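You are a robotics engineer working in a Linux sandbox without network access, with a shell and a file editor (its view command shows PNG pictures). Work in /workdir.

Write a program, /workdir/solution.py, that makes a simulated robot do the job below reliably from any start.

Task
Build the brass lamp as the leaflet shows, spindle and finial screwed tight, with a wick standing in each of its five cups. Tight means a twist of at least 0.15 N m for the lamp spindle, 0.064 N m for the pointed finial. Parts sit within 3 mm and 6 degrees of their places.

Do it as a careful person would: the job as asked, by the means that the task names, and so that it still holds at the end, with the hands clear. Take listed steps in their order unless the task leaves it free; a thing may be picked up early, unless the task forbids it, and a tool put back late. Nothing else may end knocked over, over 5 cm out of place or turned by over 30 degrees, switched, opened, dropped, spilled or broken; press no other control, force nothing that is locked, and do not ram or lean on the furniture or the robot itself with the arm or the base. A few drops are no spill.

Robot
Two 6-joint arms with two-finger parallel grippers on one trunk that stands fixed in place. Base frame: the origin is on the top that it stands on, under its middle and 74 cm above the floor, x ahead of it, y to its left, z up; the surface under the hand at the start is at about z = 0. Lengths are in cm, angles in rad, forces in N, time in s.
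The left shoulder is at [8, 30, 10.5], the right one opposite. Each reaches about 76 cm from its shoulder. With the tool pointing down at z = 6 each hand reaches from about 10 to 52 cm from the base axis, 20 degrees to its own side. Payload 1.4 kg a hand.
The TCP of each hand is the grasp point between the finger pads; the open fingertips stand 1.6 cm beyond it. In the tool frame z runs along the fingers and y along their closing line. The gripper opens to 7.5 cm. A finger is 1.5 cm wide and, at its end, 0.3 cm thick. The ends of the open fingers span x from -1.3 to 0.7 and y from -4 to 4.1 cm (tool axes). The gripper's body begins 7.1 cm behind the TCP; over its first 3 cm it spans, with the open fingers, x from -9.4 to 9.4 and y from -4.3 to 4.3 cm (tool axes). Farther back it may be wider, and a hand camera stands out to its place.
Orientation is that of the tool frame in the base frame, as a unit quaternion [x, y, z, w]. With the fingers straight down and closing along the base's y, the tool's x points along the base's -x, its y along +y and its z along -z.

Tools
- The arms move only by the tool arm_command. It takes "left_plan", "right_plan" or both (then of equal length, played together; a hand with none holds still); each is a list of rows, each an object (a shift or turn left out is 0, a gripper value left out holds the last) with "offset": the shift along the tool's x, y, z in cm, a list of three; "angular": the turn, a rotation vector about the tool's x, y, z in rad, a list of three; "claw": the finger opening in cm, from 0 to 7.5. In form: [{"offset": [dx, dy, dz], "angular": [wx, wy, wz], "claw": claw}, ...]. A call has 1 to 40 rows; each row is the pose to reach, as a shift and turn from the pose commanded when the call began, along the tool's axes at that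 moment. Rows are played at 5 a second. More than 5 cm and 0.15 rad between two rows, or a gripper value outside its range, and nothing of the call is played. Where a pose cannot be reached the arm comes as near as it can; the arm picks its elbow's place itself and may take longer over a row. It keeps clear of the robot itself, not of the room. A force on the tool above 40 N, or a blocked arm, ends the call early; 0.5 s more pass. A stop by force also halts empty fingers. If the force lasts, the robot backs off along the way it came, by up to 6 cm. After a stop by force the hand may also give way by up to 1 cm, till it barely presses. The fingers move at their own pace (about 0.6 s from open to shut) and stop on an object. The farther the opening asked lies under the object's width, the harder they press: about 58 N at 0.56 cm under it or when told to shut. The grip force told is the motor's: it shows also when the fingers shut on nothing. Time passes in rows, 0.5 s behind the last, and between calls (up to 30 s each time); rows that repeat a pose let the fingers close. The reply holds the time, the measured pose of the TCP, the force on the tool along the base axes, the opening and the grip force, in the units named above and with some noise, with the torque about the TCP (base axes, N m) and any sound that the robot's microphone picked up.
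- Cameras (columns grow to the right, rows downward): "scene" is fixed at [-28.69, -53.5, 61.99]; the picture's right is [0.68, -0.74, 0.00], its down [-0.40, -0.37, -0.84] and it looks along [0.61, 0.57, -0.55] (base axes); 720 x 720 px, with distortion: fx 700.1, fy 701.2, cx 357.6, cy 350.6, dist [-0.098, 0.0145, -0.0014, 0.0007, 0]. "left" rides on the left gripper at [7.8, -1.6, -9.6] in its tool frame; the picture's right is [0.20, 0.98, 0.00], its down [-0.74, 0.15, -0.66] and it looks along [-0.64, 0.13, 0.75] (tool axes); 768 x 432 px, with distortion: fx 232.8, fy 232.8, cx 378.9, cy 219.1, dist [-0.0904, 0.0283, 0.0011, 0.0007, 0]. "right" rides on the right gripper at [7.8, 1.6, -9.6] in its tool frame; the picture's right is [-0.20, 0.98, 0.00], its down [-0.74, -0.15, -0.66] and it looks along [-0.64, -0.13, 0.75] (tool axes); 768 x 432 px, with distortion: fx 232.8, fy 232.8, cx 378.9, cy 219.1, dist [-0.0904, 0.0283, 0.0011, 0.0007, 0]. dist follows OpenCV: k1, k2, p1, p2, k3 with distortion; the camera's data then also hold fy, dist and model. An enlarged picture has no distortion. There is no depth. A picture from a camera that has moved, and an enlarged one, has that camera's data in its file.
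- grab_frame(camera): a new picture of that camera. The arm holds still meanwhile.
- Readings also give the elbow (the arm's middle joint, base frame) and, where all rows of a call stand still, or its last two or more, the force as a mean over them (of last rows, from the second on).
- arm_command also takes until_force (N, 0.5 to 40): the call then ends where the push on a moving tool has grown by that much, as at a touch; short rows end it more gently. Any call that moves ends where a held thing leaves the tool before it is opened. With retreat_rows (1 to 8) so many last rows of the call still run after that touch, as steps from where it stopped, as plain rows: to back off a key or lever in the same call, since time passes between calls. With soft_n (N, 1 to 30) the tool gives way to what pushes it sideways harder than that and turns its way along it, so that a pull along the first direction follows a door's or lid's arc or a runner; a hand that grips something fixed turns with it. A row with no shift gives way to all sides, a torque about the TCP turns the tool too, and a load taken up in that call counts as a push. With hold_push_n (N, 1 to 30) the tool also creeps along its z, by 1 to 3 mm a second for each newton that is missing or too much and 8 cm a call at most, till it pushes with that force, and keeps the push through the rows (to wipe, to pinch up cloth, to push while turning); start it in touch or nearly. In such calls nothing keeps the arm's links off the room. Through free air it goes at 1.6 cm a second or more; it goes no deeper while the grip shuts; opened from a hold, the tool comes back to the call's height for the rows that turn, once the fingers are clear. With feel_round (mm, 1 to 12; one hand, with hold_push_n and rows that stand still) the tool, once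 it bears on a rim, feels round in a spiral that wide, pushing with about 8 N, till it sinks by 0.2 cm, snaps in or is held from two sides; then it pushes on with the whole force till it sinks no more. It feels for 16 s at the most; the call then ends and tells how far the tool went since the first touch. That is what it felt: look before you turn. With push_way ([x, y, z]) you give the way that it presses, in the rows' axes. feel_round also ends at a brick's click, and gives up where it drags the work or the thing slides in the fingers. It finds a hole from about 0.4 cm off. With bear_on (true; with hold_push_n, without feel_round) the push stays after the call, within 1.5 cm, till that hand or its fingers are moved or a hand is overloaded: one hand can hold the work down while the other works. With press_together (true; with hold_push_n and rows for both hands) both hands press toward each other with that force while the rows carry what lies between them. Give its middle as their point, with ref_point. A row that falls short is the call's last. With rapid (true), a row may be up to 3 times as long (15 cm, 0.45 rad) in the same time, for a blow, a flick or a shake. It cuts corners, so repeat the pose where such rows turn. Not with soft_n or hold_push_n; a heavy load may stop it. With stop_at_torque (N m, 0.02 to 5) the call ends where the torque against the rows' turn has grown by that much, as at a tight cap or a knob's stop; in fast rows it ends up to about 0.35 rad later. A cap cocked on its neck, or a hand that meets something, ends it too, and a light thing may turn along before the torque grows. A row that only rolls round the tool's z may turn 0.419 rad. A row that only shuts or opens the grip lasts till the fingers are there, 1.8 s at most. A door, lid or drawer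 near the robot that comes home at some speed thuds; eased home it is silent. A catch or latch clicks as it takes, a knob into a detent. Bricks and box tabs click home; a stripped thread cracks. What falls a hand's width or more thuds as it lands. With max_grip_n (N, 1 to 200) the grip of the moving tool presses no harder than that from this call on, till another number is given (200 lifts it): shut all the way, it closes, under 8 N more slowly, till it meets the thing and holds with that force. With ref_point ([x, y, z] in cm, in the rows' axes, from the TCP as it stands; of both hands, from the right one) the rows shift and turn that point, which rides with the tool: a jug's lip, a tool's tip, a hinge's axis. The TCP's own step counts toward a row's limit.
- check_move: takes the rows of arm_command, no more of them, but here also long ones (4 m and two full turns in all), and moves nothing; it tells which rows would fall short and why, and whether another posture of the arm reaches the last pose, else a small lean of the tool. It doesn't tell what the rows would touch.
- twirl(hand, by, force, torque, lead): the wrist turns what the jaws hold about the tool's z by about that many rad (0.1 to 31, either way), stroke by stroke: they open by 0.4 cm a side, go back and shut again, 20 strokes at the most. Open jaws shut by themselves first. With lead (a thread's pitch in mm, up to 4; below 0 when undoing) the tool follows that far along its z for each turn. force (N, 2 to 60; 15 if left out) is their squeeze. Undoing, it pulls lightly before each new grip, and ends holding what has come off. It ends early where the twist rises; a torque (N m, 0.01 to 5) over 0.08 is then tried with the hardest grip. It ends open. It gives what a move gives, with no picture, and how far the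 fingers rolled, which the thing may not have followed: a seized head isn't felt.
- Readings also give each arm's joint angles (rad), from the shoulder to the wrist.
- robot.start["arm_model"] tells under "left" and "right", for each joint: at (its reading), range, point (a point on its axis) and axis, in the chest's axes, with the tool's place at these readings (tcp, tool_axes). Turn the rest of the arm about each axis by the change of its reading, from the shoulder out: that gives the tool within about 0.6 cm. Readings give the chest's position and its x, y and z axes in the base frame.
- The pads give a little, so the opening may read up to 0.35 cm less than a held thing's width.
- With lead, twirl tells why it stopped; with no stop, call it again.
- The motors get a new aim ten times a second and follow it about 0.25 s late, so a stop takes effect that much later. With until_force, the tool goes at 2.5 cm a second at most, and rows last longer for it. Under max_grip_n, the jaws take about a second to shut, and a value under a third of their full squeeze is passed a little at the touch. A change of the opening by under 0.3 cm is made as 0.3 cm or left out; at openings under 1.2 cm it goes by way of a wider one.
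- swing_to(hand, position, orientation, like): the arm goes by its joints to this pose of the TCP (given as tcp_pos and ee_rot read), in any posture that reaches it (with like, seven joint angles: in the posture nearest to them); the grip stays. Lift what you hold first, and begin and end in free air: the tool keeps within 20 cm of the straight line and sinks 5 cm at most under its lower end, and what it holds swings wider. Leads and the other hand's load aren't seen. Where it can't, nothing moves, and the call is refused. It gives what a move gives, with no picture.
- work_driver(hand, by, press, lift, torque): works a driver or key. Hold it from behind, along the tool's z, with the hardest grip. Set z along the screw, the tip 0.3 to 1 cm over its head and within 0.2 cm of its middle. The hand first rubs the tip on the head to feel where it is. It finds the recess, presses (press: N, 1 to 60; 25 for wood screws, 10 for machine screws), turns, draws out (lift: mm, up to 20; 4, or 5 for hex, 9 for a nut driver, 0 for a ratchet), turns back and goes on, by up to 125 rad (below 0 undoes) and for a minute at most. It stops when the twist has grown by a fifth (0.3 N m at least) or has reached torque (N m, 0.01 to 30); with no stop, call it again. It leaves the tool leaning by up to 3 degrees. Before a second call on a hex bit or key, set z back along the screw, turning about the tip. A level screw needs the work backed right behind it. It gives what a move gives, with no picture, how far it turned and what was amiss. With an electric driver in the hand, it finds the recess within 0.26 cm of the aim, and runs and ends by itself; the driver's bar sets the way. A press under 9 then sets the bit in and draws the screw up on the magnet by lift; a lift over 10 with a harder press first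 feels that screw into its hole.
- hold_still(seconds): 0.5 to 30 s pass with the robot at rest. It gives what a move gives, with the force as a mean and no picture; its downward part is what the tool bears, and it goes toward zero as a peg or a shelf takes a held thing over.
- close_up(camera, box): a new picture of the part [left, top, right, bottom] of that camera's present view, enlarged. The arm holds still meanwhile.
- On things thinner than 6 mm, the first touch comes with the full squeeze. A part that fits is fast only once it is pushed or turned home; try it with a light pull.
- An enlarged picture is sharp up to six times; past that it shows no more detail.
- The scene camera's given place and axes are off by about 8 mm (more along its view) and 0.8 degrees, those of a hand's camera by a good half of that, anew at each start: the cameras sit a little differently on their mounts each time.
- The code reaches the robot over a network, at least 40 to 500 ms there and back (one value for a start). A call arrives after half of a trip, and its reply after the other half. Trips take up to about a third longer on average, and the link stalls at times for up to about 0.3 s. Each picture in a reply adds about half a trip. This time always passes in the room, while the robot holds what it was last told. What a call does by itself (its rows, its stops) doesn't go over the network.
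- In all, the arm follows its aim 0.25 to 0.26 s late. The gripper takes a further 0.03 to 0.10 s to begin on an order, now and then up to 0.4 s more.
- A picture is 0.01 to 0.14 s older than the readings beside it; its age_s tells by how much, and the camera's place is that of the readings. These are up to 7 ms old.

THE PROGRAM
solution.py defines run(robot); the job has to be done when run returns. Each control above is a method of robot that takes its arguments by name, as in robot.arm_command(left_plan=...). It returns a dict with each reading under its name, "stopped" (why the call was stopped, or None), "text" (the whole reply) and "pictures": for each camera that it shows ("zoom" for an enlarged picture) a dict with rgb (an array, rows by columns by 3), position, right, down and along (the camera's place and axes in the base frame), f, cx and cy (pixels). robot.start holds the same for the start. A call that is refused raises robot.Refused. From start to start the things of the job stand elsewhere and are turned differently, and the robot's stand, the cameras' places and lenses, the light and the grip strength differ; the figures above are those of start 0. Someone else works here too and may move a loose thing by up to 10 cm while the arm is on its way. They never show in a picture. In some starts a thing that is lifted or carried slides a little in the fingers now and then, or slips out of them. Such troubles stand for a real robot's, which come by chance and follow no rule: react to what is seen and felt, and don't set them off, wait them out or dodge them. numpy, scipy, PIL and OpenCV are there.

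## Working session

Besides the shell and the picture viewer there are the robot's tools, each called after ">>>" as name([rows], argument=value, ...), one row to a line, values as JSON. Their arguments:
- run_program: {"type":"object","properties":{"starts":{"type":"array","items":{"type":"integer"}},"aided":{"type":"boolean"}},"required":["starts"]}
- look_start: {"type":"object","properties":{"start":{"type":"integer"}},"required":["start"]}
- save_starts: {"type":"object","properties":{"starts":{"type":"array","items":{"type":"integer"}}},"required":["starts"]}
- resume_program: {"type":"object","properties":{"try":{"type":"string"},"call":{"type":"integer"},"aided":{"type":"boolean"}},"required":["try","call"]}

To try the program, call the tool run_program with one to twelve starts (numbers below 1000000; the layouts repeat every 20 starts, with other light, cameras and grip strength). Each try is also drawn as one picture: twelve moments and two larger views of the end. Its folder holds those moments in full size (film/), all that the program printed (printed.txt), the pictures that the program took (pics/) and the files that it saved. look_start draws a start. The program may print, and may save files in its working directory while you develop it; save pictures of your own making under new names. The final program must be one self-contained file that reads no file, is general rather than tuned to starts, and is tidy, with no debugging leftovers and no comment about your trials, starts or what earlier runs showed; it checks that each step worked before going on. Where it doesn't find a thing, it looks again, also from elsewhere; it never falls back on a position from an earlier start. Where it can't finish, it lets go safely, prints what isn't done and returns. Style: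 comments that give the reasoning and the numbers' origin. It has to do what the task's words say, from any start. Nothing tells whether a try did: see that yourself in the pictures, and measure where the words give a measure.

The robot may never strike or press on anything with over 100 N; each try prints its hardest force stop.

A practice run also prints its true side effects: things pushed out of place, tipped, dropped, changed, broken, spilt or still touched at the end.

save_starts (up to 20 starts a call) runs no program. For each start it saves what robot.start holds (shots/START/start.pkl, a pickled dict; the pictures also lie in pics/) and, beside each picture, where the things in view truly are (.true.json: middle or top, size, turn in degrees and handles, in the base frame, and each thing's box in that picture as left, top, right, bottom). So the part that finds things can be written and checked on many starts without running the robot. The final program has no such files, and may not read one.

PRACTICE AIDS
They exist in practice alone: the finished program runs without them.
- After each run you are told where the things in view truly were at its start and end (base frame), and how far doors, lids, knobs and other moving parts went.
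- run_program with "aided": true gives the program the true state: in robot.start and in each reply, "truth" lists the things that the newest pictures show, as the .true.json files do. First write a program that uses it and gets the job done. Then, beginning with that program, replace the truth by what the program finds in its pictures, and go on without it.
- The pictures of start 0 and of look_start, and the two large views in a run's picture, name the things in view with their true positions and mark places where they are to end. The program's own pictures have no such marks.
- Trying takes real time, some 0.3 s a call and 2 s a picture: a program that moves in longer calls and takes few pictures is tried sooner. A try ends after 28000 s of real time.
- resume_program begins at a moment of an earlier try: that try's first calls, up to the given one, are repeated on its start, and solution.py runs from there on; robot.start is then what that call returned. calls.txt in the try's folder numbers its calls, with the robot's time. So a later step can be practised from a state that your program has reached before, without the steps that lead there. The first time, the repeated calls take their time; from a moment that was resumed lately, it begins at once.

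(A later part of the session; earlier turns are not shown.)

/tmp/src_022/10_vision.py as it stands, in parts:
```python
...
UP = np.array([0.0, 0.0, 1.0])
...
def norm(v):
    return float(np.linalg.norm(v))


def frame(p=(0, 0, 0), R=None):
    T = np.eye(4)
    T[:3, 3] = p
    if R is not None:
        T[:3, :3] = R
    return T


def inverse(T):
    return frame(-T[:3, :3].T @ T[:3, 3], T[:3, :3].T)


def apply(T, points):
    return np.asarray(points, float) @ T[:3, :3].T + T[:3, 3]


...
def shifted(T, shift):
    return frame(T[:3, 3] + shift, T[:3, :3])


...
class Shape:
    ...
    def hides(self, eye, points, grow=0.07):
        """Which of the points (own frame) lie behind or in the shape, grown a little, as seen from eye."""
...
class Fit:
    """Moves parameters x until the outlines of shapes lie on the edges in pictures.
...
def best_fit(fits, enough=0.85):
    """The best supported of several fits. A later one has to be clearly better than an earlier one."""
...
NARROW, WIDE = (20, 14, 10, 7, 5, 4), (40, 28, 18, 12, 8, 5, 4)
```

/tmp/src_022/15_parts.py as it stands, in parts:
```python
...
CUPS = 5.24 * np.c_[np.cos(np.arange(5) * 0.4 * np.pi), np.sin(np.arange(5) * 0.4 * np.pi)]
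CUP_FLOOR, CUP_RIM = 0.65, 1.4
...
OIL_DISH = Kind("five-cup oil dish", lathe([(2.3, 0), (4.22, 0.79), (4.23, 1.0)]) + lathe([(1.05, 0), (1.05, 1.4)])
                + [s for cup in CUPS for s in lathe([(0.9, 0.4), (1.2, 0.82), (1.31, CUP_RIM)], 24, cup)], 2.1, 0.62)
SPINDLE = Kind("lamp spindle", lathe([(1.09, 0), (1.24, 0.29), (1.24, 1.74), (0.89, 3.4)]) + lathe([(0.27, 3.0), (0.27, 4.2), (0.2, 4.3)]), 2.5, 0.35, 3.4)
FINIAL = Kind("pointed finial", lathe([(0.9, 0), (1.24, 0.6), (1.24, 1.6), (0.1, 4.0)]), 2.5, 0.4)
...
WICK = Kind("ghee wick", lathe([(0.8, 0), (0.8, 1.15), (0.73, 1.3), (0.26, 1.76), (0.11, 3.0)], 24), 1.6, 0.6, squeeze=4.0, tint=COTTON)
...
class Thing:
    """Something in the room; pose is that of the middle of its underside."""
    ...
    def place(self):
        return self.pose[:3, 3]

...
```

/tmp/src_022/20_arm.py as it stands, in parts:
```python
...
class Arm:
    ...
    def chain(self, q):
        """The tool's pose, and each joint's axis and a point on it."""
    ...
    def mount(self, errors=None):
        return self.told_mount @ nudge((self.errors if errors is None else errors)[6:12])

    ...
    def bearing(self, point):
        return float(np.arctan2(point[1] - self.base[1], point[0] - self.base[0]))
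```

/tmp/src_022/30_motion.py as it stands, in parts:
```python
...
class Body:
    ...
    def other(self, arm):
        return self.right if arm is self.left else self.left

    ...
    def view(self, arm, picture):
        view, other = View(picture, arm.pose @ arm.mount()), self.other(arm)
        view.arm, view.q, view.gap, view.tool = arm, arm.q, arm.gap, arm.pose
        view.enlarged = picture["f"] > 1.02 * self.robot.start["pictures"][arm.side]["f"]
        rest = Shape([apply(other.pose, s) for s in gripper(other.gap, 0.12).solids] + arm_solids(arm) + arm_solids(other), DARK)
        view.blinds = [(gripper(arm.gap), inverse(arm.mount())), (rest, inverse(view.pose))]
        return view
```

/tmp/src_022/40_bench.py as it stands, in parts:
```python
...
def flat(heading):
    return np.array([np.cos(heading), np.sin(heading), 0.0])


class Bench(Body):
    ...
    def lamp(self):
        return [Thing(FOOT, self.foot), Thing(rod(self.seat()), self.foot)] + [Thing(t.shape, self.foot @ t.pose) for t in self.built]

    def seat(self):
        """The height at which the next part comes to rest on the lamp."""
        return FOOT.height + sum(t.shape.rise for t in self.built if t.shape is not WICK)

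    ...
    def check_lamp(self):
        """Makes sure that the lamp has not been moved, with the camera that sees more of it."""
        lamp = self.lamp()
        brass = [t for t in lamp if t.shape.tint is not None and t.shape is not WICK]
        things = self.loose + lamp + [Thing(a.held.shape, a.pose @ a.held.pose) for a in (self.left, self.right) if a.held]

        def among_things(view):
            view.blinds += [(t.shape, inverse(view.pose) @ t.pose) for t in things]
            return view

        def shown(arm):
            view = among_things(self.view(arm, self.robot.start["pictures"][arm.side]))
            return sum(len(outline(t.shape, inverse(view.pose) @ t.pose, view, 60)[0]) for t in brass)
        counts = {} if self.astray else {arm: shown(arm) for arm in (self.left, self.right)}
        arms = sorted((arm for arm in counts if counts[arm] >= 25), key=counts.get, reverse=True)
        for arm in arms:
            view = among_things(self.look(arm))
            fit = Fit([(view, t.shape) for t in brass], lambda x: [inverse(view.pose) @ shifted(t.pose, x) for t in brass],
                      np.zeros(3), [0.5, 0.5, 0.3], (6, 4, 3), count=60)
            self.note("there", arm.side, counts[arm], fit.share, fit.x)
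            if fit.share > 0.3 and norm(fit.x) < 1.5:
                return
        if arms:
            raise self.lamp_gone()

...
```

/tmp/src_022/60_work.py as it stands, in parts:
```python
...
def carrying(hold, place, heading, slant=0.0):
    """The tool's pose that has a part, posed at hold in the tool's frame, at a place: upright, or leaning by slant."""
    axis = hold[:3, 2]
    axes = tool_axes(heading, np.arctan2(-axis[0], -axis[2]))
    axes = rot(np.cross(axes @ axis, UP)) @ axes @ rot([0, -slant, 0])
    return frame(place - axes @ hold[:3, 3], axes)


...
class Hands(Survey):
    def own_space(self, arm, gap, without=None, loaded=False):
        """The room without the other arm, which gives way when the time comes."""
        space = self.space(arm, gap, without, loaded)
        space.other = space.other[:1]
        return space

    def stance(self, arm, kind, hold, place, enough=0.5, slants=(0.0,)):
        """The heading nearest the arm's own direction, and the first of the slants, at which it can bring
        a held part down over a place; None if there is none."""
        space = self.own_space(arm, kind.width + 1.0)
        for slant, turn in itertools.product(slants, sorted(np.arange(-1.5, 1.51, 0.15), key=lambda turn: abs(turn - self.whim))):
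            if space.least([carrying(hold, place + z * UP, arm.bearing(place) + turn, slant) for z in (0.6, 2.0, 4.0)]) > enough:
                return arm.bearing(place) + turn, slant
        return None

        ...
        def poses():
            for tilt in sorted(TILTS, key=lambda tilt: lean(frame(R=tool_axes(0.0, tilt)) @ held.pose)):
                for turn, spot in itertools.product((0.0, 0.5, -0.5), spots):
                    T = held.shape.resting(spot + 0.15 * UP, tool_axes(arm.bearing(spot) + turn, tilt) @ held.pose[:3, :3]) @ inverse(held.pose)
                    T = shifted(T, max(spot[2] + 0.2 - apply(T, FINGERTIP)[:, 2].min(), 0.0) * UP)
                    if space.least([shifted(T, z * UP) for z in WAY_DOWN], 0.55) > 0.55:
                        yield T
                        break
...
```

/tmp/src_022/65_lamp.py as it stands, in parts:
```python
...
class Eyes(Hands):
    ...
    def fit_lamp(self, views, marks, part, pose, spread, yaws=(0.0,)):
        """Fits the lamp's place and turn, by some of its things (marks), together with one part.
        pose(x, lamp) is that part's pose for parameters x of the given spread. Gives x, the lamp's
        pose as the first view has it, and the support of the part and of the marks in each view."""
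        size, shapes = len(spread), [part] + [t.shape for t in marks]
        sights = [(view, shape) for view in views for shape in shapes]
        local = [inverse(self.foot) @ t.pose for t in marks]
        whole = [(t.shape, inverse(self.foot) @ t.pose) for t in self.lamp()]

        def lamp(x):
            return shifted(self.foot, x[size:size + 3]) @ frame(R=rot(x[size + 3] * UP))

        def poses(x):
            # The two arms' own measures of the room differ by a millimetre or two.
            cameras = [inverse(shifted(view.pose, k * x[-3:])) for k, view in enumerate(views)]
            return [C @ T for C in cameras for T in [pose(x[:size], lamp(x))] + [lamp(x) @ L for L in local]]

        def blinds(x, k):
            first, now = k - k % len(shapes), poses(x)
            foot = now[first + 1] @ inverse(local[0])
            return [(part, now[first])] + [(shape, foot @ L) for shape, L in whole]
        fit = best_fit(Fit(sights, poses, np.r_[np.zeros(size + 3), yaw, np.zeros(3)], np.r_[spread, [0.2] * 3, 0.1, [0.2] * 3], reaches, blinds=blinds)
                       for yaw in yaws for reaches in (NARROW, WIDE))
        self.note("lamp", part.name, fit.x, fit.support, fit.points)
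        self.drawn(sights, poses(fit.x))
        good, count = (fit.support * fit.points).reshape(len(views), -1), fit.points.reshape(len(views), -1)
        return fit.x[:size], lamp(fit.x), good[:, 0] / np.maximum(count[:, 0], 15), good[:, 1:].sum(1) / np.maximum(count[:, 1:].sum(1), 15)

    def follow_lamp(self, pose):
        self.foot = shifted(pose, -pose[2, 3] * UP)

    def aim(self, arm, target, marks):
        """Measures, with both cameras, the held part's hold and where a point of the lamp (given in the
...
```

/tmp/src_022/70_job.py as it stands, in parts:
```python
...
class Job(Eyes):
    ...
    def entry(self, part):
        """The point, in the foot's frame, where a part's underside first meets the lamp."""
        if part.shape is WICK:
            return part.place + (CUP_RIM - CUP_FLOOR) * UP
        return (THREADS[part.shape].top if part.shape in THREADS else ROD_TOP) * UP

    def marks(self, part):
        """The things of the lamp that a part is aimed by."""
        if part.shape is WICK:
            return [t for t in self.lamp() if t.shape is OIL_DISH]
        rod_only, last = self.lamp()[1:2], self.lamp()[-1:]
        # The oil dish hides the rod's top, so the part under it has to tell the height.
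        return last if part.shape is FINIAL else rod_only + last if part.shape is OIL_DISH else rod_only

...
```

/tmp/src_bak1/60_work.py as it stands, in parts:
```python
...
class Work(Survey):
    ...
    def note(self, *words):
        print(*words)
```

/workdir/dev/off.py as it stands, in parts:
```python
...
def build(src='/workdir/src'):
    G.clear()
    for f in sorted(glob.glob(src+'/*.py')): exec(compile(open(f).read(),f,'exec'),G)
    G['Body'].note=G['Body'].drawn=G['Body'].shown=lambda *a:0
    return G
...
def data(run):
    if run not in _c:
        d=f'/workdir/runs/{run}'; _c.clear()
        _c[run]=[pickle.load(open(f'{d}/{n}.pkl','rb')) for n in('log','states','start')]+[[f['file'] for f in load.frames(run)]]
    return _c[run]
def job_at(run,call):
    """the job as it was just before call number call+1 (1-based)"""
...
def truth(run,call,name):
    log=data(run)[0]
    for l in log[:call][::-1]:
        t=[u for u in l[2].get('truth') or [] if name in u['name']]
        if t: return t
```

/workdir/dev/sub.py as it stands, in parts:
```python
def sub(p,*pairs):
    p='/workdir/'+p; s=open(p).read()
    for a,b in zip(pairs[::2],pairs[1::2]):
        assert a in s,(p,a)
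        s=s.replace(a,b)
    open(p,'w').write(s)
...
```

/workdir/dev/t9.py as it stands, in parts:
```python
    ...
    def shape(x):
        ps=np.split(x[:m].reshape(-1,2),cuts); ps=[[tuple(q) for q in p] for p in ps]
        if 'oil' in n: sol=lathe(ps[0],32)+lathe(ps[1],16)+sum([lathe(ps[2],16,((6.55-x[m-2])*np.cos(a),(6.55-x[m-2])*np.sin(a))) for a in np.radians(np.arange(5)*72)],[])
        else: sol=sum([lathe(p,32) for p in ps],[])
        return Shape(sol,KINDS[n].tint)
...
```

View /tmp/m.png

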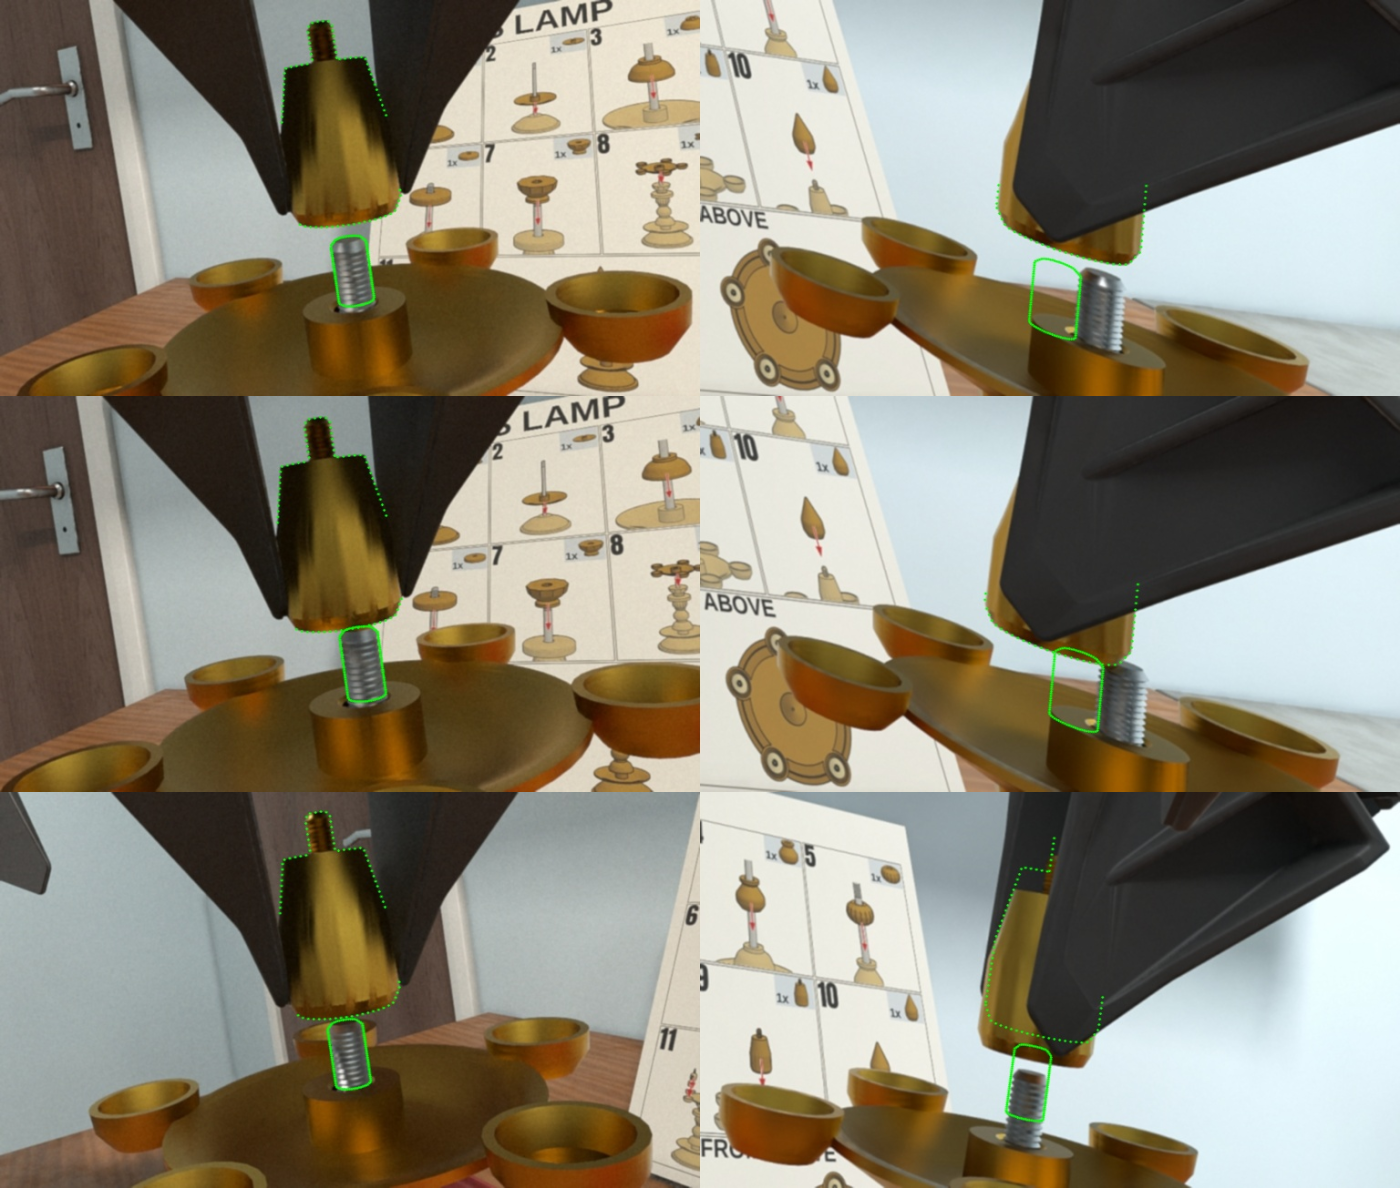

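```bash
cd /workdir; cat dev/t20.py; cat > dev/t26.py <<'E'
import sys,re,glob,numpy as np
np.set_printoptions(precision=2,suppress=True,linewidth=200)
for f in sorted(glob.glob('/workdir/runs/02[0-9]_*/notes.txt')):
    offs=[];bad=[]
    for l in open(f):
        w=l.split()
        if len(w)>2 and w[2]=='lamp':
            v=[np.array([float(x) for x in s.split()]) for s in re.findall(r'\[(.*?)\]',l)]
            x,s,n=v
            if len(x)==14:
                offs.append(x[-3:]); s=s.reshape(2,-1); n=n.reshape(2,-1)
                own=s[:,0]; mk=(s*n)[:,1:].sum(1)/np.maximum(n[:,1:].sum(1),1)
                m=min([a for a,b in zip(np.r_[own,mk],np.r_[n[:,0],n[:,1:].sum(1)]) if b>=25])
                if m<0.55: bad.append('%s:%s'%(w[0],w[3][:3]))
    if offs:
        o=np.linalg.norm(offs,axis=1); print(f.split('/')[3],len(o),'med %.2f max %.2f'%(np.median(o),o.max()),len(bad),' '.join(bad[:12]))
E
python3 dev/t26.py
```

```text
import sys; sys.path.insert(0,'/workdir/dev'); from off import *
globals().update(build())
name=sys.argv[1]; kind=next(k for k in ALL_PARTS if name in k.name)
for run in sys.argv[2:]:
    notes=[l.split() for l in open(f'/workdir/runs/{run}/notes.txt')]
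    calls=[int(w[0]) for w in notes if len(w)>3 and w[2] in('off','spiral')]
    S=data(run)[1]; k=0
    for c in calls:
        s=S[c-2]; held=[a['held'] for a in s['arms'].values() if a['held']]
        if not held or held[0][0]!=kind.name: continue
        k+=1
        if k>7: break
        out=[]
        for mode in (0,1):
            j=job_at(run,c-2); arm=j.left if j.left.held else j.right
            marks=j.lamp()[1:2]+(j.lamp()[-1:] if mode else [])
            try: top=j.aim(arm,ROD_TOP*UP,marks); out.append((apply(arm.pose,arm.held.place)-top))
            except Exception as e: out.append(np.full(3,np.nan))
        cam=apply(inverse(arm.held.pose),arm.mount()[:3,3]); az=(np.degrees(np.arctan2(cam[1],cam[0]))+36)%72-36
        t=np.array(truth(run,c,name)[0]['centre'])-truth(run,c,'foot')[0]['centre']
        print(run[-2:],c,'az %4.0f'%az,'true',t[:2],'%.1f'%(t[2]+9.2-kind.height/2-18.4),'rod',out[0],'both',out[1],flush=True)
020_start29 51 med 0.34 max 0.59 4 130:dri 135:dri 138:dri 141:dri
020_start30 49 med 0.33 max 0.54 2 128:dri 843:ghe
020_start32 61 med 0.36 max 0.62 3 135:dri 138:dri 420:lam
020_start33 47 med 0.21 max 0.46 4 129:dri 133:dri 136:dri 690:ghe
020_start35 78 med 0.18 max 0.35 4 132:dri 135:dri 370:fiv 396:fiv
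020_start46 47 med 0.14 max 0.33 1 910:ghe
021_start40 43 med 0.41 max 0.59 5 185:dri 803:ghe 808:ghe 880:ghe 883:ghe
021_start47 47 med 0.23 max 0.39 2 152:dri 157:dri
021_start48 51 med 0.20 max 0.53 2 154:dri 159:dri
021_start51 49 med 0.21 max 0.43 1 863:ghe
021_start54 63 med 0.26 max 0.54 25 160:dri 464:fiv 472:fiv 477:fiv 480:fiv 490:fiv 906:ghe 911:ghe 919:ghe 932:ghe 937:ghe 945:ghe
021_start56 46 med 0.24 max 0.54 3 152:dri 156:dri 747:ghe
021_start57 47 med 0.10 max 0.26 1 866:ghe
021_start58 49 med 0.27 max 0.56 10 153:dri 391:fiv 395:fiv 441:lam 791:ghe 820:ghe 854:ghe 863:ghe 866:ghe 892:ghe
022_start30 75 med 0.30 max 0.52 11 152:dri 157:dri 909:ghe 910:ghe 956:ghe 961:ghe 965:ghe 996:ghe 1000:ghe 1032:ghe 1035:ghe
022_start38 45 med 0.19 max 0.38 4 150:dri 155:dri 158:dri 778:ghe
022_start40 45 med 0.21 max 0.36 0 
022_start41 46 med 0.16 max 0.26 4 158:dri 161:dri 310:wid 838:ghe
022_start42 55 med 0.18 max 0.34 3 445:lam 825:ghe 859:ghe
022_start43 68 med 0.30 max 0.69 26 524:lam 528:lam 531:lam 536:lam 541:lam 544:lam 549:lam 554:lam 557:lam 562:lam 567:lam 571:lam
022_start44 47 med 0.15 max 0.26 6 153:dri 158:dri 161:dri 166:dri 171:dri 174:dri
022_start45 47 med 0.26 max 0.53 8 162:dri 710:ghe 711:ghe 715:ghe 716:ghe 719:ghe 720:ghe 779:ghe
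```

```bash
cd /workdir; cat dev/sub.py; python3 - <<'E'
import sys; sys.path.insert(0,'dev'); from sub import *
sub('src/65_lamp.py','''        fit = best_fit(Fit(sights, poses, np.r_[np.zeros(size + 3), yaw, np.zeros(3)], np.r_[spread, [0.2] * 3, 0.1, [0.2] * 3], reaches, blinds=blinds)
                       for yaw in yaws for reaches in (NARROW, WIDE))
''','''
        def fit_from(yaw, reaches, shift=np.zeros(3), between_arms=np.zeros(3)):
            return Fit(sights, poses, np.r_[np.zeros(size + 3), yaw, np.zeros(3)], np.r_[spread, [0.2] * 3, 0.1, [0.25] * 3], reaches,
                       x=np.r_[np.zeros(size), shift, yaw, between_arms], blinds=blinds)
        fit = best_fit(fit_from(yaw, reaches) for yaw in yaws for reaches in (NARROW, WIDE))
        if len(views) > 1:
            # From more than its radius off, one edge of the rod is taken for the other. The second view
            # may well begin so far off, and the first tells little along its own line of sight.
            ahead, beyond = (flat(np.arctan2(*(self.foot - view.pose)[1::-1, 3])) for view in views)
            side = np.cross(UP, beyond)
            others = (fit_from(min(yaws, key=lambda yaw: abs(yaw - fit.x[size + 3])), WIDE, along * ahead, 0.5 * way)
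                      for along in (0.0, -0.6, 0.6) for way in (UP, side, -side, -UP))
            fit = best_fit(itertools.chain([fit], others), 0.88)
''','''            # The two arms' own measures of the room differ by a millimetre or two.''','''            # The two arms' own measures of the room differ by up to 7 mm.''')
E
cat > dev/t27.py <<'E'
import sys,time; sys.path.insert(0,'/workdir/dev'); from off import *
import off
src=sys.argv[1]; globals().update(build(src)); res={}
for run in sys.argv[3:]:
    notes=[l.split() for l in open(f'/workdir/runs/{run}/notes.txt')]
    calls=[int(w[0]) for w in notes if len(w)>3 and w[2] in('off','spiral','wick')]
    S=data(run)[1]
    for c in calls:
        j=job_at(run,c-2); arm=j.left if j.left.held else j.right
        if not arm.held: continue
        kind=arm.held.shape; info=[]
        j.note=lambda *w: info.append(w)
        if kind is WICK:
            floor=next(t for t in j.built if t.shape is OIL_DISH).place[2]+CUP_FLOOR
            cup=min(CUPS,key=lambda q:norm((apply(j.foot,[*q,0])-apply(arm.pose,arm.held.place))[:2])); part=Thing(WICK,frame([*cup,floor]))
        else: part=Thing(kind,frame(j.seat()*UP))
        t0=time.time()
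        try: top=j.aim(arm,j.entry(part),j.marks(part)); o=apply(arm.pose,arm.held.place)-top
        except Exception as e: o=np.full(3,np.nan)
        tr=np.full(3,np.nan)
        if kind is not WICK and kind is not OIL_DISH:
            try:
                tr=np.array(truth(run,c,kind.name)[0]['centre'])-truth(run,c,'foot')[0]['centre']; tr[2]+=9.2-kind.height/2-j.entry(part)[2]
            except Exception: pass
        w=next((w for w in info if w[0]=='lamp'),None)
        res[run,c]=(kind.name,o,tr,w and w[3],w and w[4],w and w[2][-3:],time.time()-t0)
pickle.dump(res,open(sys.argv[2],'wb'))
E
export OMP_NUM_THREADS=1; R="022_start43 022_start30 022_start45 022_start44 022_start42 021_start54 021_start58 021_start40 020_start32"
(time python3 dev/t27.py /tmp/src_022 /tmp/old.pkl $R) > /tmp/o1 2>&1 &
(time python3 dev/t27.py src /tmp/new.pkl $R) > /tmp/o2 2>&1; wait; tail -n 4 /tmp/o1 /tmp/o2
```

```text
def sub(p,*pairs):
    p='/workdir/'+p; s=open(p).read()
    for a,b in zip(pairs[::2],pairs[1::2]):
        assert a in s,(p,a)
        s=s.replace(a,b)
    open(p,'w').write(s)
def cut(p,a,b,new):
    p='/workdir/'+p; s=open(p).read(); i=s.index(a); j=s.index(b,i) if b else len(s)
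    open(p,'w').write(s[:i]+new+s[j:])
==> /tmp/o1 <==

real	1m41.512s
user	1m37.484s
sys	0m1.811s

==> /tmp/o2 <==

real	8m17.963s
user	8m12.034s
sys	0m1.932s
```

```bash
cd /workdir; cat > dev/t28.py <<'E'
import pickle,sys,numpy as np
np.set_printoptions(precision=2,suppress=True,linewidth=220)
A,B=(pickle.load(open(f,'rb')) for f in sys.argv[1:3])
for k in A:
    if k not in B: continue
    a,b=A[k],B[k]
    if not np.linalg.norm(a[1]-b[1])<0.09:
        print(k[0][:3]+k[0][-2:],k[1],a[0][:4],'true',a[2],'old',a[1],a[3],'new',b[1],b[3],b[5])
for n,X in(('old',A),('new',B)):
    e=np.array([np.linalg.norm((v[1]-v[2])[:2]) for v in X.values()]); e=e[np.isfinite(e)]
    print(n,len(X),len(e),np.percentile(e,[50,90,99]),(e>.2).sum(),'time %.2f'%np.mean([v[6] for v in X.values()]))
E
python3 dev/t28.py /tmp/old.pkl /tmp/new.pkl
```

```text
02243 524 lamp true [-0.1  -0.2   0.25] old [-0.71 -0.54  0.4 ] [1.   0.92 0.82 0.41] new [-0.03 -0.16  0.34] [1.   0.96 0.88 0.83] [0.26 0.47 0.49]
02243 528 lamp true [0.6  0.4  0.35] old [-0.09  0.03  0.42] [1.   0.74 0.88 0.43] new [0.61 0.4  0.38] [1.   0.96 0.88 0.83] [0.29 0.43 0.53]
02243 531 lamp true [1.   0.8  0.05] old [0.34 0.43 0.17] [1.   1.   0.89 0.39] new [1.02 0.77 0.02] [1.   0.99 0.89 0.82] [0.24 0.41 0.47]
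02243 541 lamp true [0.6  0.3  0.35] old [-0.03 -0.09  0.56] [1.   0.94 0.89 0.24] new [0.63 0.29 0.41] [1.   0.91 0.91 0.82] [0.19 0.45 0.52]
02243 544 lamp true [0.8  0.7  0.05] old [0.24 0.39 0.18] [0.99 0.99 0.85 0.45] new [0.88 0.73 0.05] [1.   0.89 0.87 0.82] [0.27 0.39 0.43]
02243 554 lamp true [0.4  0.4  0.45] old [-0.21  0.09  0.57] [1.   0.98 0.89 0.29] new [0.45 0.46 0.42] [1.   0.96 0.91 0.83] [0.18 0.46 0.47]
02243 567 lamp true [ 0.5  -0.1   0.35] old [-0.14 -0.5   0.52] [1.   0.94 0.89 0.33] new [ 0.52 -0.1   0.37] [1.   0.81 0.91 0.85] [0.22 0.44 0.48]
02243 571 lamp true [0.6  0.2  0.15] old [-0.01 -0.12  0.34] [1.   0.97 0.89 0.36] new [0.64 0.27 0.21] [1.   0.96 0.88 0.82] [0.24 0.43 0.53]
02243 574 lamp true [0.9  0.6  0.05] old [0.23 0.24 0.09] [0.96 0.98 0.87 0.42] new [0.91 0.61 0.04] [1.   0.94 0.88 0.82] [0.22 0.37 0.44]
02243 584 lamp true [0.3  0.3  0.25] old [-0.39 -0.07  0.36] [1.   0.95 0.87 0.47] new [0.29 0.31 0.26] [1.   0.94 0.88 0.77] [0.23 0.46 0.52]
02243 587 lamp true [0.3  0.3  0.25] old [-0.38 -0.09  0.39] [1.   1.   0.88 0.43] new [0.31 0.28 0.27] [1.   0.9  0.86 0.73] [0.34 0.41 0.55]
02243 590 lamp true [0.9  0.4  0.05] old [0.24 0.08 0.07] [0.96 1.   0.89 0.45] new [0.92 0.46 0.05] [1.   0.91 0.9  0.77] [0.29 0.42 0.43]
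02243 647 lamp true [ 0.   -0.1   0.35] old [ 0.04 -0.14  0.39] [0.95 0.97 0.4  0.47] new [ 0.07 -0.04  0.39] [0.94 0.97 0.9  0.62] [ 0.08 -0.12  1.11]
02243 663 lamp true [ 0.    0.   -0.45] old [-0.07 -0.15 -0.36] [0.81 1.   0.35 0.61] new [ 0.01 -0.01 -0.37] [0.88 1.   0.87 0.73] [ 0.03 -0.15  1.14]
02243 1108 ghee true [nan nan nan] old [ 0.03  0.07 -0.47] [0.96 0.99 0.99 0.97] new [-0.09 -0.07 -0.39] [0.93 0.99 0.58 0.98] [-0.23  0.03  0.16]
02230 157 drip true [-0.1 -0.1  0.4] old [-0.12 -0.08  0.2 ] [0.89 0.96 0.4  0.9 ] new [-0.07 -0.1   0.32] [0.87 1.   0.51 0.89] [ 0.08 -0.09 -0.06]
02230 916 ghee true [nan nan nan] old [nan nan nan] [0.   0.12 0.   0.  ] new [nan nan nan] [0.   0.12 0.   0.  ] [0. 0. 0.]
02230 921 ghee true [nan nan nan] old [nan nan nan] [0.  0.1 0.  0. ] new [nan nan nan] [0.  0.1 0.  0. ] [0. 0. 0.]
02230 925 ghee true [nan nan nan] old [nan nan nan] [0. 0. 0. 0.] new [nan nan nan] [0. 0. 0. 0.] [0. 0. 0.]
02245 716 ghee true [nan nan nan] old [nan nan nan] [0. 0. 0. 0.] new [nan nan nan] [0. 0. 0. 0.] [0. 0. 0.]
02245 720 ghee true [nan nan nan] old [nan nan nan] [0. 0. 0. 0.] new [nan nan nan] [0. 0. 0. 0.] [0. 0. 0.]
02244 158 drip true [-0.1  0.1  0.4] old [-0.1   0.08  0.29] [0.99 1.   0.45 0.79] new [-0.09  0.06  0.47] [0.98 1.   0.52 0.76] [-0.14 -0.1  -0.02]
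02154 990 ghee true [nan nan nan] old [nan nan nan] [0. 0. 0. 0.] new [nan nan nan] [0. 0. 0. 0.] [0. 0. 0.]
old 328 183 [0.06 0.13 0.78] 13 time 0.30
new 328 183 [0.06 0.1  0.14] 1 time 1.51
```

```bash
cd /workdir; awk '$1>=900 && $1<=930' runs/022_start30/notes.txt | grep -v "near\|spots" | cut -c1-230; awk '$1>=705 && $1<=725' runs/022_start45/notes.txt | grep -v "near\|spots" | cut -c1-230;  awk '$1>=900 && $1<=1000' runs/021_start54/notes.txt | grep -v "near\|spots\|there\|hold" | cut -c1-200 | head -40
```

```text
902 1876s hold ghee wick [-0.02  0.03  0.02 -0.01 -0.09  0.01  0.  ] [0.99] [87] 1.51
903 1876s there right 204 0.98 [-0.28  0.21 -0.02]
906 1884s hold ghee wick [-0.09  0.01  0.1   0.    0.02 -0.    0.01] [1.] [44] 1.51
909 1887s lamp ghee wick [ 0.06 -0.   -0.11  0.    0.01 -0.   -0.   -0.03  0.   -0.05 -0.    0.21 -0.12 -0.11] [0.   1.   0.21 0.87] [  0  59  47 115]
910 1887s hold ghee wick [0. 0. 0. 0. 0. 0. 0.] [0.] [0] 1.51
910 1887s lamp ghee wick [ 0.06 -0.   -0.11  0.    0.01 -0.   -0.   -0.03  0.   -0.05 -0.    0.21 -0.12 -0.11] [0.   1.   0.21 0.87] [  0  59  47 115]
915 1895s lamp ghee wick [ 0.03 -0.   -0.02 -0.    0.03  0.   -0.    0.04 -0.   -0.01  0.    0.25 -0.13 -0.05] [0.   1.   0.65 0.92] [  0  66  48 107]
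916 1895s hold ghee wick [0. 0. 0. 0. 0. 0. 0.] [0.] [0] 1.51
916 1895s lamp ghee wick [ 0.03 -0.   -0.02 -0.    0.03  0.   -0.    0.04 -0.   -0.01  0.    0.25 -0.13 -0.05] [0.   1.   0.65 0.92] [  0  66  48 107]
916 1895s off [-0.25  0.02  0.23] 2.26
920 1901s lamp ghee wick [ 0.01 -0.   -0.    0.    0.01 -0.    0.    0.07  0.1  -0.01  0.    0.32 -0.04 -0.05] [0.   1.   0.68 0.91] [  0  59  51 107]
921 1901s hold ghee wick [0. 0. 0. 0. 0. 0. 0.] [0.] [0] 1.51
921 1901s lamp ghee wick [ 0.01 -0.   -0.    0.    0.01 -0.    0.    0.07  0.1  -0.01  0.    0.32 -0.04 -0.05] [0.   1.   0.68 0.91] [  0  59  51 107]
921 1901s off [ 0.01 -0.04  0.37] 2.51
924 1906s lamp ghee wick [-0.    0.    0.    0.    0.   -0.    0.   -0.02 -0.03 -0.05 -0.    0.3  -0.06 -0.08] [0.   1.   0.82 0.9 ] [  0  64   7 106]
925 1906s hold ghee wick [0. 0. 0. 0. 0. 0. 0.] [0.] [0] 1.51
925 1906s lamp ghee wick [-0.    0.    0.    0.    0.   -0.    0.   -0.02 -0.03 -0.05 -0.    0.3  -0.06 -0.08] [0.   1.   0.82 0.9 ] [  0  64   7 106]
925 1906s wick [-0.01  0.01 -0.44] 0.53
929 1913s lamp ghee wick [ 0.02 -0.01  0.14 -0.   -0.01 -0.08 -0.01 -0.05  0.01  0.29 -0.05 -0.09] [0.   0.   0.   0.   0.83 0.   1.   0.68 0.   0.34 0.21 0.81 0.92 0.62] [  0   0   0   0  52   0  75  84   0  46  14 106  52  21]
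929 1913s seated ghee wick (array([39.97, 10.67, 16.34]), array([ 0.02, -0.01,  0.14]), 0.8379755287514966)
929 1913s watch
707 1207s hold ghee wick [ 0.02 -0.   -0.02  0.   -0.01 -0.   -0.01] [0.89] [86] 1.52
710 1209s lamp ghee wick [-0.21 -0.04 -0.36 -0.01 -0.03  0.    0.    0.01 -0.25 -0.04 -0.01 -0.09  0.1   0.32] [0.49 1.   0.23 0.63] [ 47  68  41 124]
711 1209s hold ghee wick [-0.47  0.19 -0.05  0.   -0.06 -0.   -0.01] [0.35] [34] 1.52
711 1209s lamp ghee wick [-0.21 -0.04 -0.36 -0.01 -0.03  0.    0.    0.01 -0.25 -0.04 -0.01 -0.09  0.1   0.32] [0.49 1.   0.23 0.63] [ 47  68  41 124]
715 1213s lamp ghee wick [ 0.06 -0.   -0.14  0.    0.01  0.   -0.   -0.04  0.03 -0.09  0.   -0.17  0.18  0.3 ] [0.   0.99 0.48 0.63] [  0  79  43 124]
716 1213s hold ghee wick [0. 0. 0. 0. 0. 0. 0.] [0.] [0] 1.52
716 1213s lamp ghee wick [ 0.06 -0.   -0.14  0.    0.01  0.   -0.   -0.04  0.03 -0.09  0.   -0.17  0.18  0.3 ] [0.   0.99 0.48 0.63] [  0  79  43 124]
716 1213s off [ 0.02 -0.17  0.56] 1.09
719 1216s lamp ghee wick [ 0.01 -0.   -0.   -0.    0.02  0.   -0.   -0.07  0.06 -0.16  0.   -0.25  0.26  0.24] [0.   0.98 0.51 0.67] [  0  85  35 116]
720 1216s hold ghee wick [0. 0. 0. 0. 0. 0. 0.] [0.] [0] 1.52
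720 1216s lamp ghee wick [ 0.01 -0.   -0.   -0.    0.02  0.   -0.   -0.07  0.06 -0.16  0.   -0.25  0.26  0.24] [0.   0.98 0.51 0.67] [  0  85  35 116]
720 1216s wick [-0.02 -0.2   0.14] 0.02
724 1221s lamp ghee wick [-0.19 -0.04  0.13  0.   -0.02  0.    0.01 -0.06  0.   -0.16  0.14  0.29] [0.   0.   0.   0.   0.98 0.   0.7  0.56 0.   0.39 0.69 0.55 1.   1.  ] [  0   0   0   0 114   0  70  86   0  29  16 115  55  20]
724 1221s seated ghee wick (array([31.28, -0.39, 16.31]), array([-0.19, -0.04,  0.13]), 0.9547743456625715)
906 1704s lamp ghee wick [-0.01 -0.01  0.06  0.    0.02  0.   -0.   -0.02  0.12  0.1   0.   -0.23  0.11  0.34] [0.96 0.93 0.47 0.75] [ 91 123  27 119]
911 1710s lamp ghee wick [-0.01 -0.    0.01  0.    0.01 -0.    0.    0.01  0.03  0.02 -0.   -0.23  0.15  0.26] [0.89 0.95 0.37 0.77] [ 91 113  30 120]
911 1710s off [-0.02 -0.03  0.73] 3.10
914 1713s lamp ghee wick [ 0.    0.01 -0.05  0.    0.01 -0.   -0.    0.02  0.02 -0.03 -0.   -0.21  0.19  0.22] [0.97 0.97 0.38 0.71] [ 62 117   7 117]
914 1713s wick [ 0.08  0.03 -0.3 ] 0.57
914 1713s BLOCKED ghee wick
919 1718s lamp ghee wick [ 0.05  0.01 -0.03 -0.    0.02  0.   -0.01 -0.06  0.    0.02 -0.   -0.22  0.16  0.24] [0.9  0.93 0.44 0.73] [ 89 118  26 120]
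924 1724s lamp ghee wick [-0.03 -0.01  0.03 -0.    0.01  0.   -0.   -0.03  0.06  0.07  0.   -0.24  0.21  0.28] [0.98 0.98 0.6  0.77] [ 89 120  28 118]
924 1724s off [ 0.03 -0.07  0.45] 2.87
927 1727s lamp ghee wick [ 0.11  0.02 -0.14  0.    0.03 -0.   -0.03 -0.   -0.01 -0.01  0.   -0.29  0.24  0.23] [0.97 0.97 0.47 0.72] [ 61 116   8 118]
927 1727s wick [ 0.07 -0.04 -0.1 ] 0.54
927 1727s BLOCKED ghee wick
932 1731s lamp ghee wick [-0.03 -0.01  0.08  0.    0.01  0.   -0.02  0.   -0.02  0.11  0.   -0.27  0.21  0.36] [0.97 0.95 0.43 0.74] [ 87 124  29 120]
937 1737s lamp ghee wick [ 0.03  0.01 -0.06  0.    0.02 -0.   -0.02 -0.05  0.04  0.06  0.   -0.32  0.24  0.3 ] [0.93 0.98 0.52 0.74] [ 89 121  29 119]
937 1737s off [-0.01 -0.05  0.61] 2.51
940 1740s lamp ghee wick [ 0.02  0.01 -0.05  0.    0.01 -0.    0.02 -0.03  0.02 -0.02  0.   -0.35  0.26  0.21] [0.98 0.97 0.32 0.72] [ 61 119  11 118]
940 1740s wick [-0.01 -0.05 -0.07] 0.55
940 1740s BLOCKED ghee wick
945 1745s lamp ghee wick [-0.    0.    0.04 -0.   -0.01 -0.    0.02  0.1  -0.04  0.08 -0.   -0.19  0.2   0.27] [0.99 0.98 0.45 0.72] [ 87 122  26 119]
950 1751s lamp ghee wick [ 0.02  0.   -0.01  0.    0.01  0.   -0.02  0.08 -0.05  0.03 -0.   -0.13  0.16  0.24] [0.98 0.97 0.53 0.72] [ 88 119  29 118]
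950 1751s off [-0.1  -0.02  0.49] 2.61
953 1754s lamp ghee wick [-0.02  0.   -0.01  0.    0.   -0.    0.02 -0.   -0.03  0.02  0.   -0.19  0.16  0.28] [0.98 0.96 0.45 0.65] [ 61 120   8 117]
953 1754s wick [ 0.14  0.16 -0.44] 0.54
957 1759s lamp ghee wick [-0.04  0.03  0.13 -0.   -0.03 -0.03 -0.01  0.07 -0.   -0.32  0.24  0.37] [0.95 0.   1.   0.   0.91 0.84 1.   0.92 0.   0.5  0.75 0.69 0.78 0.65] [ 84   0  37   0 125  31  17 
957 1759s seated ghee wick (array([34.27, 11.9 , 16.44]), array([-0.04,  0.03,  0.13]), 1.5678091851566394)
957 1759s watch
967 1772s grasp ghee wick [ 5.47 42.  ]
969 1772s place ghee wick [0.13 0.01 0.01 0.  ] [0.86] [135]
971 1777s place ghee wick [ 0.02 -0.03  0.08 -0.  ] [0.75] [136]
984 1796s lamp ghee wick [ 0.05  0.01 -0.07 -0.    0.09  0.    0.01 -0.01 -0.03  0.1  -0.   -0.13  0.12  0.05] [0.72 0.97 0.9  0.4 ] [93 96 31 97]
989 1802s lamp ghee wick [ 0.17 -0.08  0.14 -0.01  0.01  0.01  0.   -0.04  0.08  0.04  0.   -0.01  0.12 -0.07] [0.49 0.97 0.71 0.5 ] [102  99  30  94]
990 1802s lamp ghee wick [ 0.03  0.01 -0.04 -0.    0.06  0.   -0.04 -0.04  0.09  0.04  0.   -0.03  0.14 -0.06] [0.73 0.97 0.68 0.42] [101 100  29  94]
990 1802s off [-0.03 -0.11  0.46] 3.88
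993 1806s lamp ghee wick [ 0.    0.   -0.01 -0.   -0.    0.   -0.01  0.01 -0.02  0.04  0.    0.03  0.09 -0.1 ] [0.59 0.98 1.   0.5 ] [63 98  6 94]
993 1806s wick [ 0.01 -0.06 -0.49] 0.67
997 1812s lamp ghee wick [-0.02 -0.    0.12 -0.01 -0.03  0.01  0.    0.06 -0.    0.05  0.14  0.01] [1.   0.   0.96 0.   0.96 0.92 0.   0.61 0.   0.51 0.62 0.41 1.   0.89] [ 84   0  27   0 106  24   0 
997 1812s seated ghee wick (array([24.94, 15.4 , 16.43]), array([-0.02, -0.  ,  0.12]), 1.7515652462666325)
```

```bash
cd /workdir; python3 - <<'E'
import sys; sys.path.insert(0,'dev'); from sub import *
cut('src/65_lamp.py','''        def fit_from(''','''    def follow_lamp(''','''        def tally(fit):
            """The outline points with an edge by them, and all of them: of the part and of the marks, in each view."""
            return (np.c_[n[:, 0], n[:, 1:].sum(1)] for n in np.reshape([fit.support * fit.points, fit.points], (2, len(views), -1)))

        def fit_from(yaw, reaches, shift=np.zeros(3), between_arms=np.zeros(3)):
            fit = Fit(sights, poses, np.r_[np.zeros(size + 3), yaw, np.zeros(3)], np.r_[spread, [0.2] * 3, 0.1, [0.25] * 3], reaches,
                      x=np.r_[np.zeros(size), shift, yaw, between_arms], blinds=blinds)
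            good, count = tally(fit)
            weight = np.minimum(40 / np.maximum(count, 1), 1)  # a short outline matters as much as a long one
            fit.share = (good * weight).sum() / max((count * weight).sum(), 40)
            return fit
        fit = best_fit(fit_from(yaw, reaches) for yaw in yaws for reaches in (NARROW, WIDE))
        if len(views) > 1:
            # From more than its radius off, one edge of the rod is taken for the other. The second view
            # may well begin so far off, and the first tells little along its own line of sight.
            ahead, beyond = (flat(np.arctan2(*(self.foot - view.pose)[1::-1, 3])) for view in views)
            side, yaw = np.cross(UP, beyond), min(yaws, key=lambda yaw: abs(yaw - fit.x[size + 3]))
            others = (fit_from(yaw, WIDE, along * ahead, 0.5 * way) for along in (0.0, -0.6, 0.6) for way in (UP, side, -side, -UP))
            fit = best_fit(itertools.chain([fit], others))
        self.note("lamp", part.name, fit.x, fit.support, fit.points)
        self.drawn(sights, poses(fit.x))
        good, count = tally(fit)
        return fit.x[:size], lamp(fit.x), *(good / np.maximum(count, 15)).T

''')
sub('src/40_bench.py','''            fit = Fit([(view, t.shape) for t in brass], lambda x: [inverse(view.pose) @ shifted(t.pose, x) for t in brass],
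                      np.zeros(3), [0.5, 0.5, 0.3], (6, 4, 3), count=60)
            self.note("there", arm.side, counts[arm], fit.share, fit.x)
            if fit.share > 0.3 and norm(fit.x) < 1.5:
                return
''','''            for reaches, enough in (((6, 4, 3), 0.3), ((12, 8, 6, 4, 3), 0.45)):  # a wider search finds more by chance
                fit = Fit([(view, t.shape) for t in brass], lambda x: [inverse(view.pose) @ shifted(t.pose, x) for t in brass],
                          np.zeros(3), [0.5] * 3, reaches, count=60)
                self.note("there", arm.side, counts[arm], fit.share, fit.x)
                if fit.share > enough and norm(fit.x) < 1.5:
                    return
''')
sub('src/60_work.py','''        a held part down over a place; None if there is none."""
        space = self.own_space(arm, kind.width + 1.0)
        for slant, turn in itertools.product(slants, sorted(np.arange(-1.5, 1.51, 0.15), key=lambda turn: abs(turn - self.whim))):
''','''        a held part down over a place; None if there is none. If it can, the hand's camera looks past the lamp's top."""
        space = self.own_space(arm, kind.width + 1.0)

        def hidden(turn):
            eye = (carrying(hold, place, arm.bearing(place) + turn) @ arm.mount())[:3, 3]
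            return any(t.shape.hides(eye - t.place, (place + kind.centre - t.place)[None], 0.6)[0] for t in self.lamp()[9:11] if kind is WICK)
        for slant, turn in itertools.product(slants, sorted(np.arange(-1.5, 1.51, 0.15), key=lambda turn: (hidden(turn), abs(turn - self.whim)))):
''')
sub('src/60_work.py','''for t in self.lamp()[9:11] if kind is WICK)''','''for t in top)''',
'''        space = self.own_space(arm, kind.width + 1.0)

        def hidden''','''        space = self.own_space(arm, kind.width + 1.0)
        top = [t for t in self.lamp() if t.shape in (SPINDLE, FINIAL) and kind is WICK]

        def hidden''')
E
export OMP_NUM_THREADS=1; R1="022_start43 022_start30 022_start45 022_start44"; R2="022_start42 021_start54 021_start58 021_start40 020_start32"
python3 dev/t27.py src /tmp/n1.pkl $R1 > /tmp/o1 2>&1 &
python3 dev/t27.py src /tmp/n2.pkl $R2 > /tmp/o2 2>&1; wait; tail -n 4 /tmp/o1 /tmp/o2; python3 -c "
import pickle
pickle.dump({**pickle.load(open('/tmp/n1.pkl','rb')),**pickle.load(open('/tmp/n2.pkl','rb'))},open('/tmp/new2.pkl','wb'))"; python3 dev/t28.py /tmp/new.pkl /tmp/new2.pkl | grep -v "old \[nan"
```

```text
==> /tmp/o1 <==

==> /tmp/o2 <==
02243 557 lamp true [0.7  0.9  0.05] old [0.06 0.55 0.17] [0.99 1.   0.87 0.49] new [0.71 0.88 0.04] [1.   0.87 0.87 0.78] [0.28 0.39 0.43]
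02244 158 drip true [-0.1  0.1  0.4] old [-0.09  0.06  0.47] [0.98 1.   0.52 0.76] new [-0.1   0.08  0.29] [0.99 1.   0.43 0.79] [-0.04  0.04  0.15]
02242 458 lamp true [-0.1   0.   -0.45] old [-0.06 -0.04 -0.58] [0.7 1.  1.  0.6] new [ 0.29  0.51 -0.61] [0.61 0.83 0.99 0.9 ] [0.04 0.1  0.1 ]
02154 940 ghee true [nan nan nan] old [-0.05 -0.11 -0.05] [0.98 0.97 0.32 0.69] new [-0.21 -0.4  -0.02] [0.95 0.97 1.   0.71] [-0.4   0.29  0.24]
old 328 183 [0.06 0.1  0.14] 1 time 1.51
new 328 183 [0.06 0.1  0.14] 1 time 1.21
```

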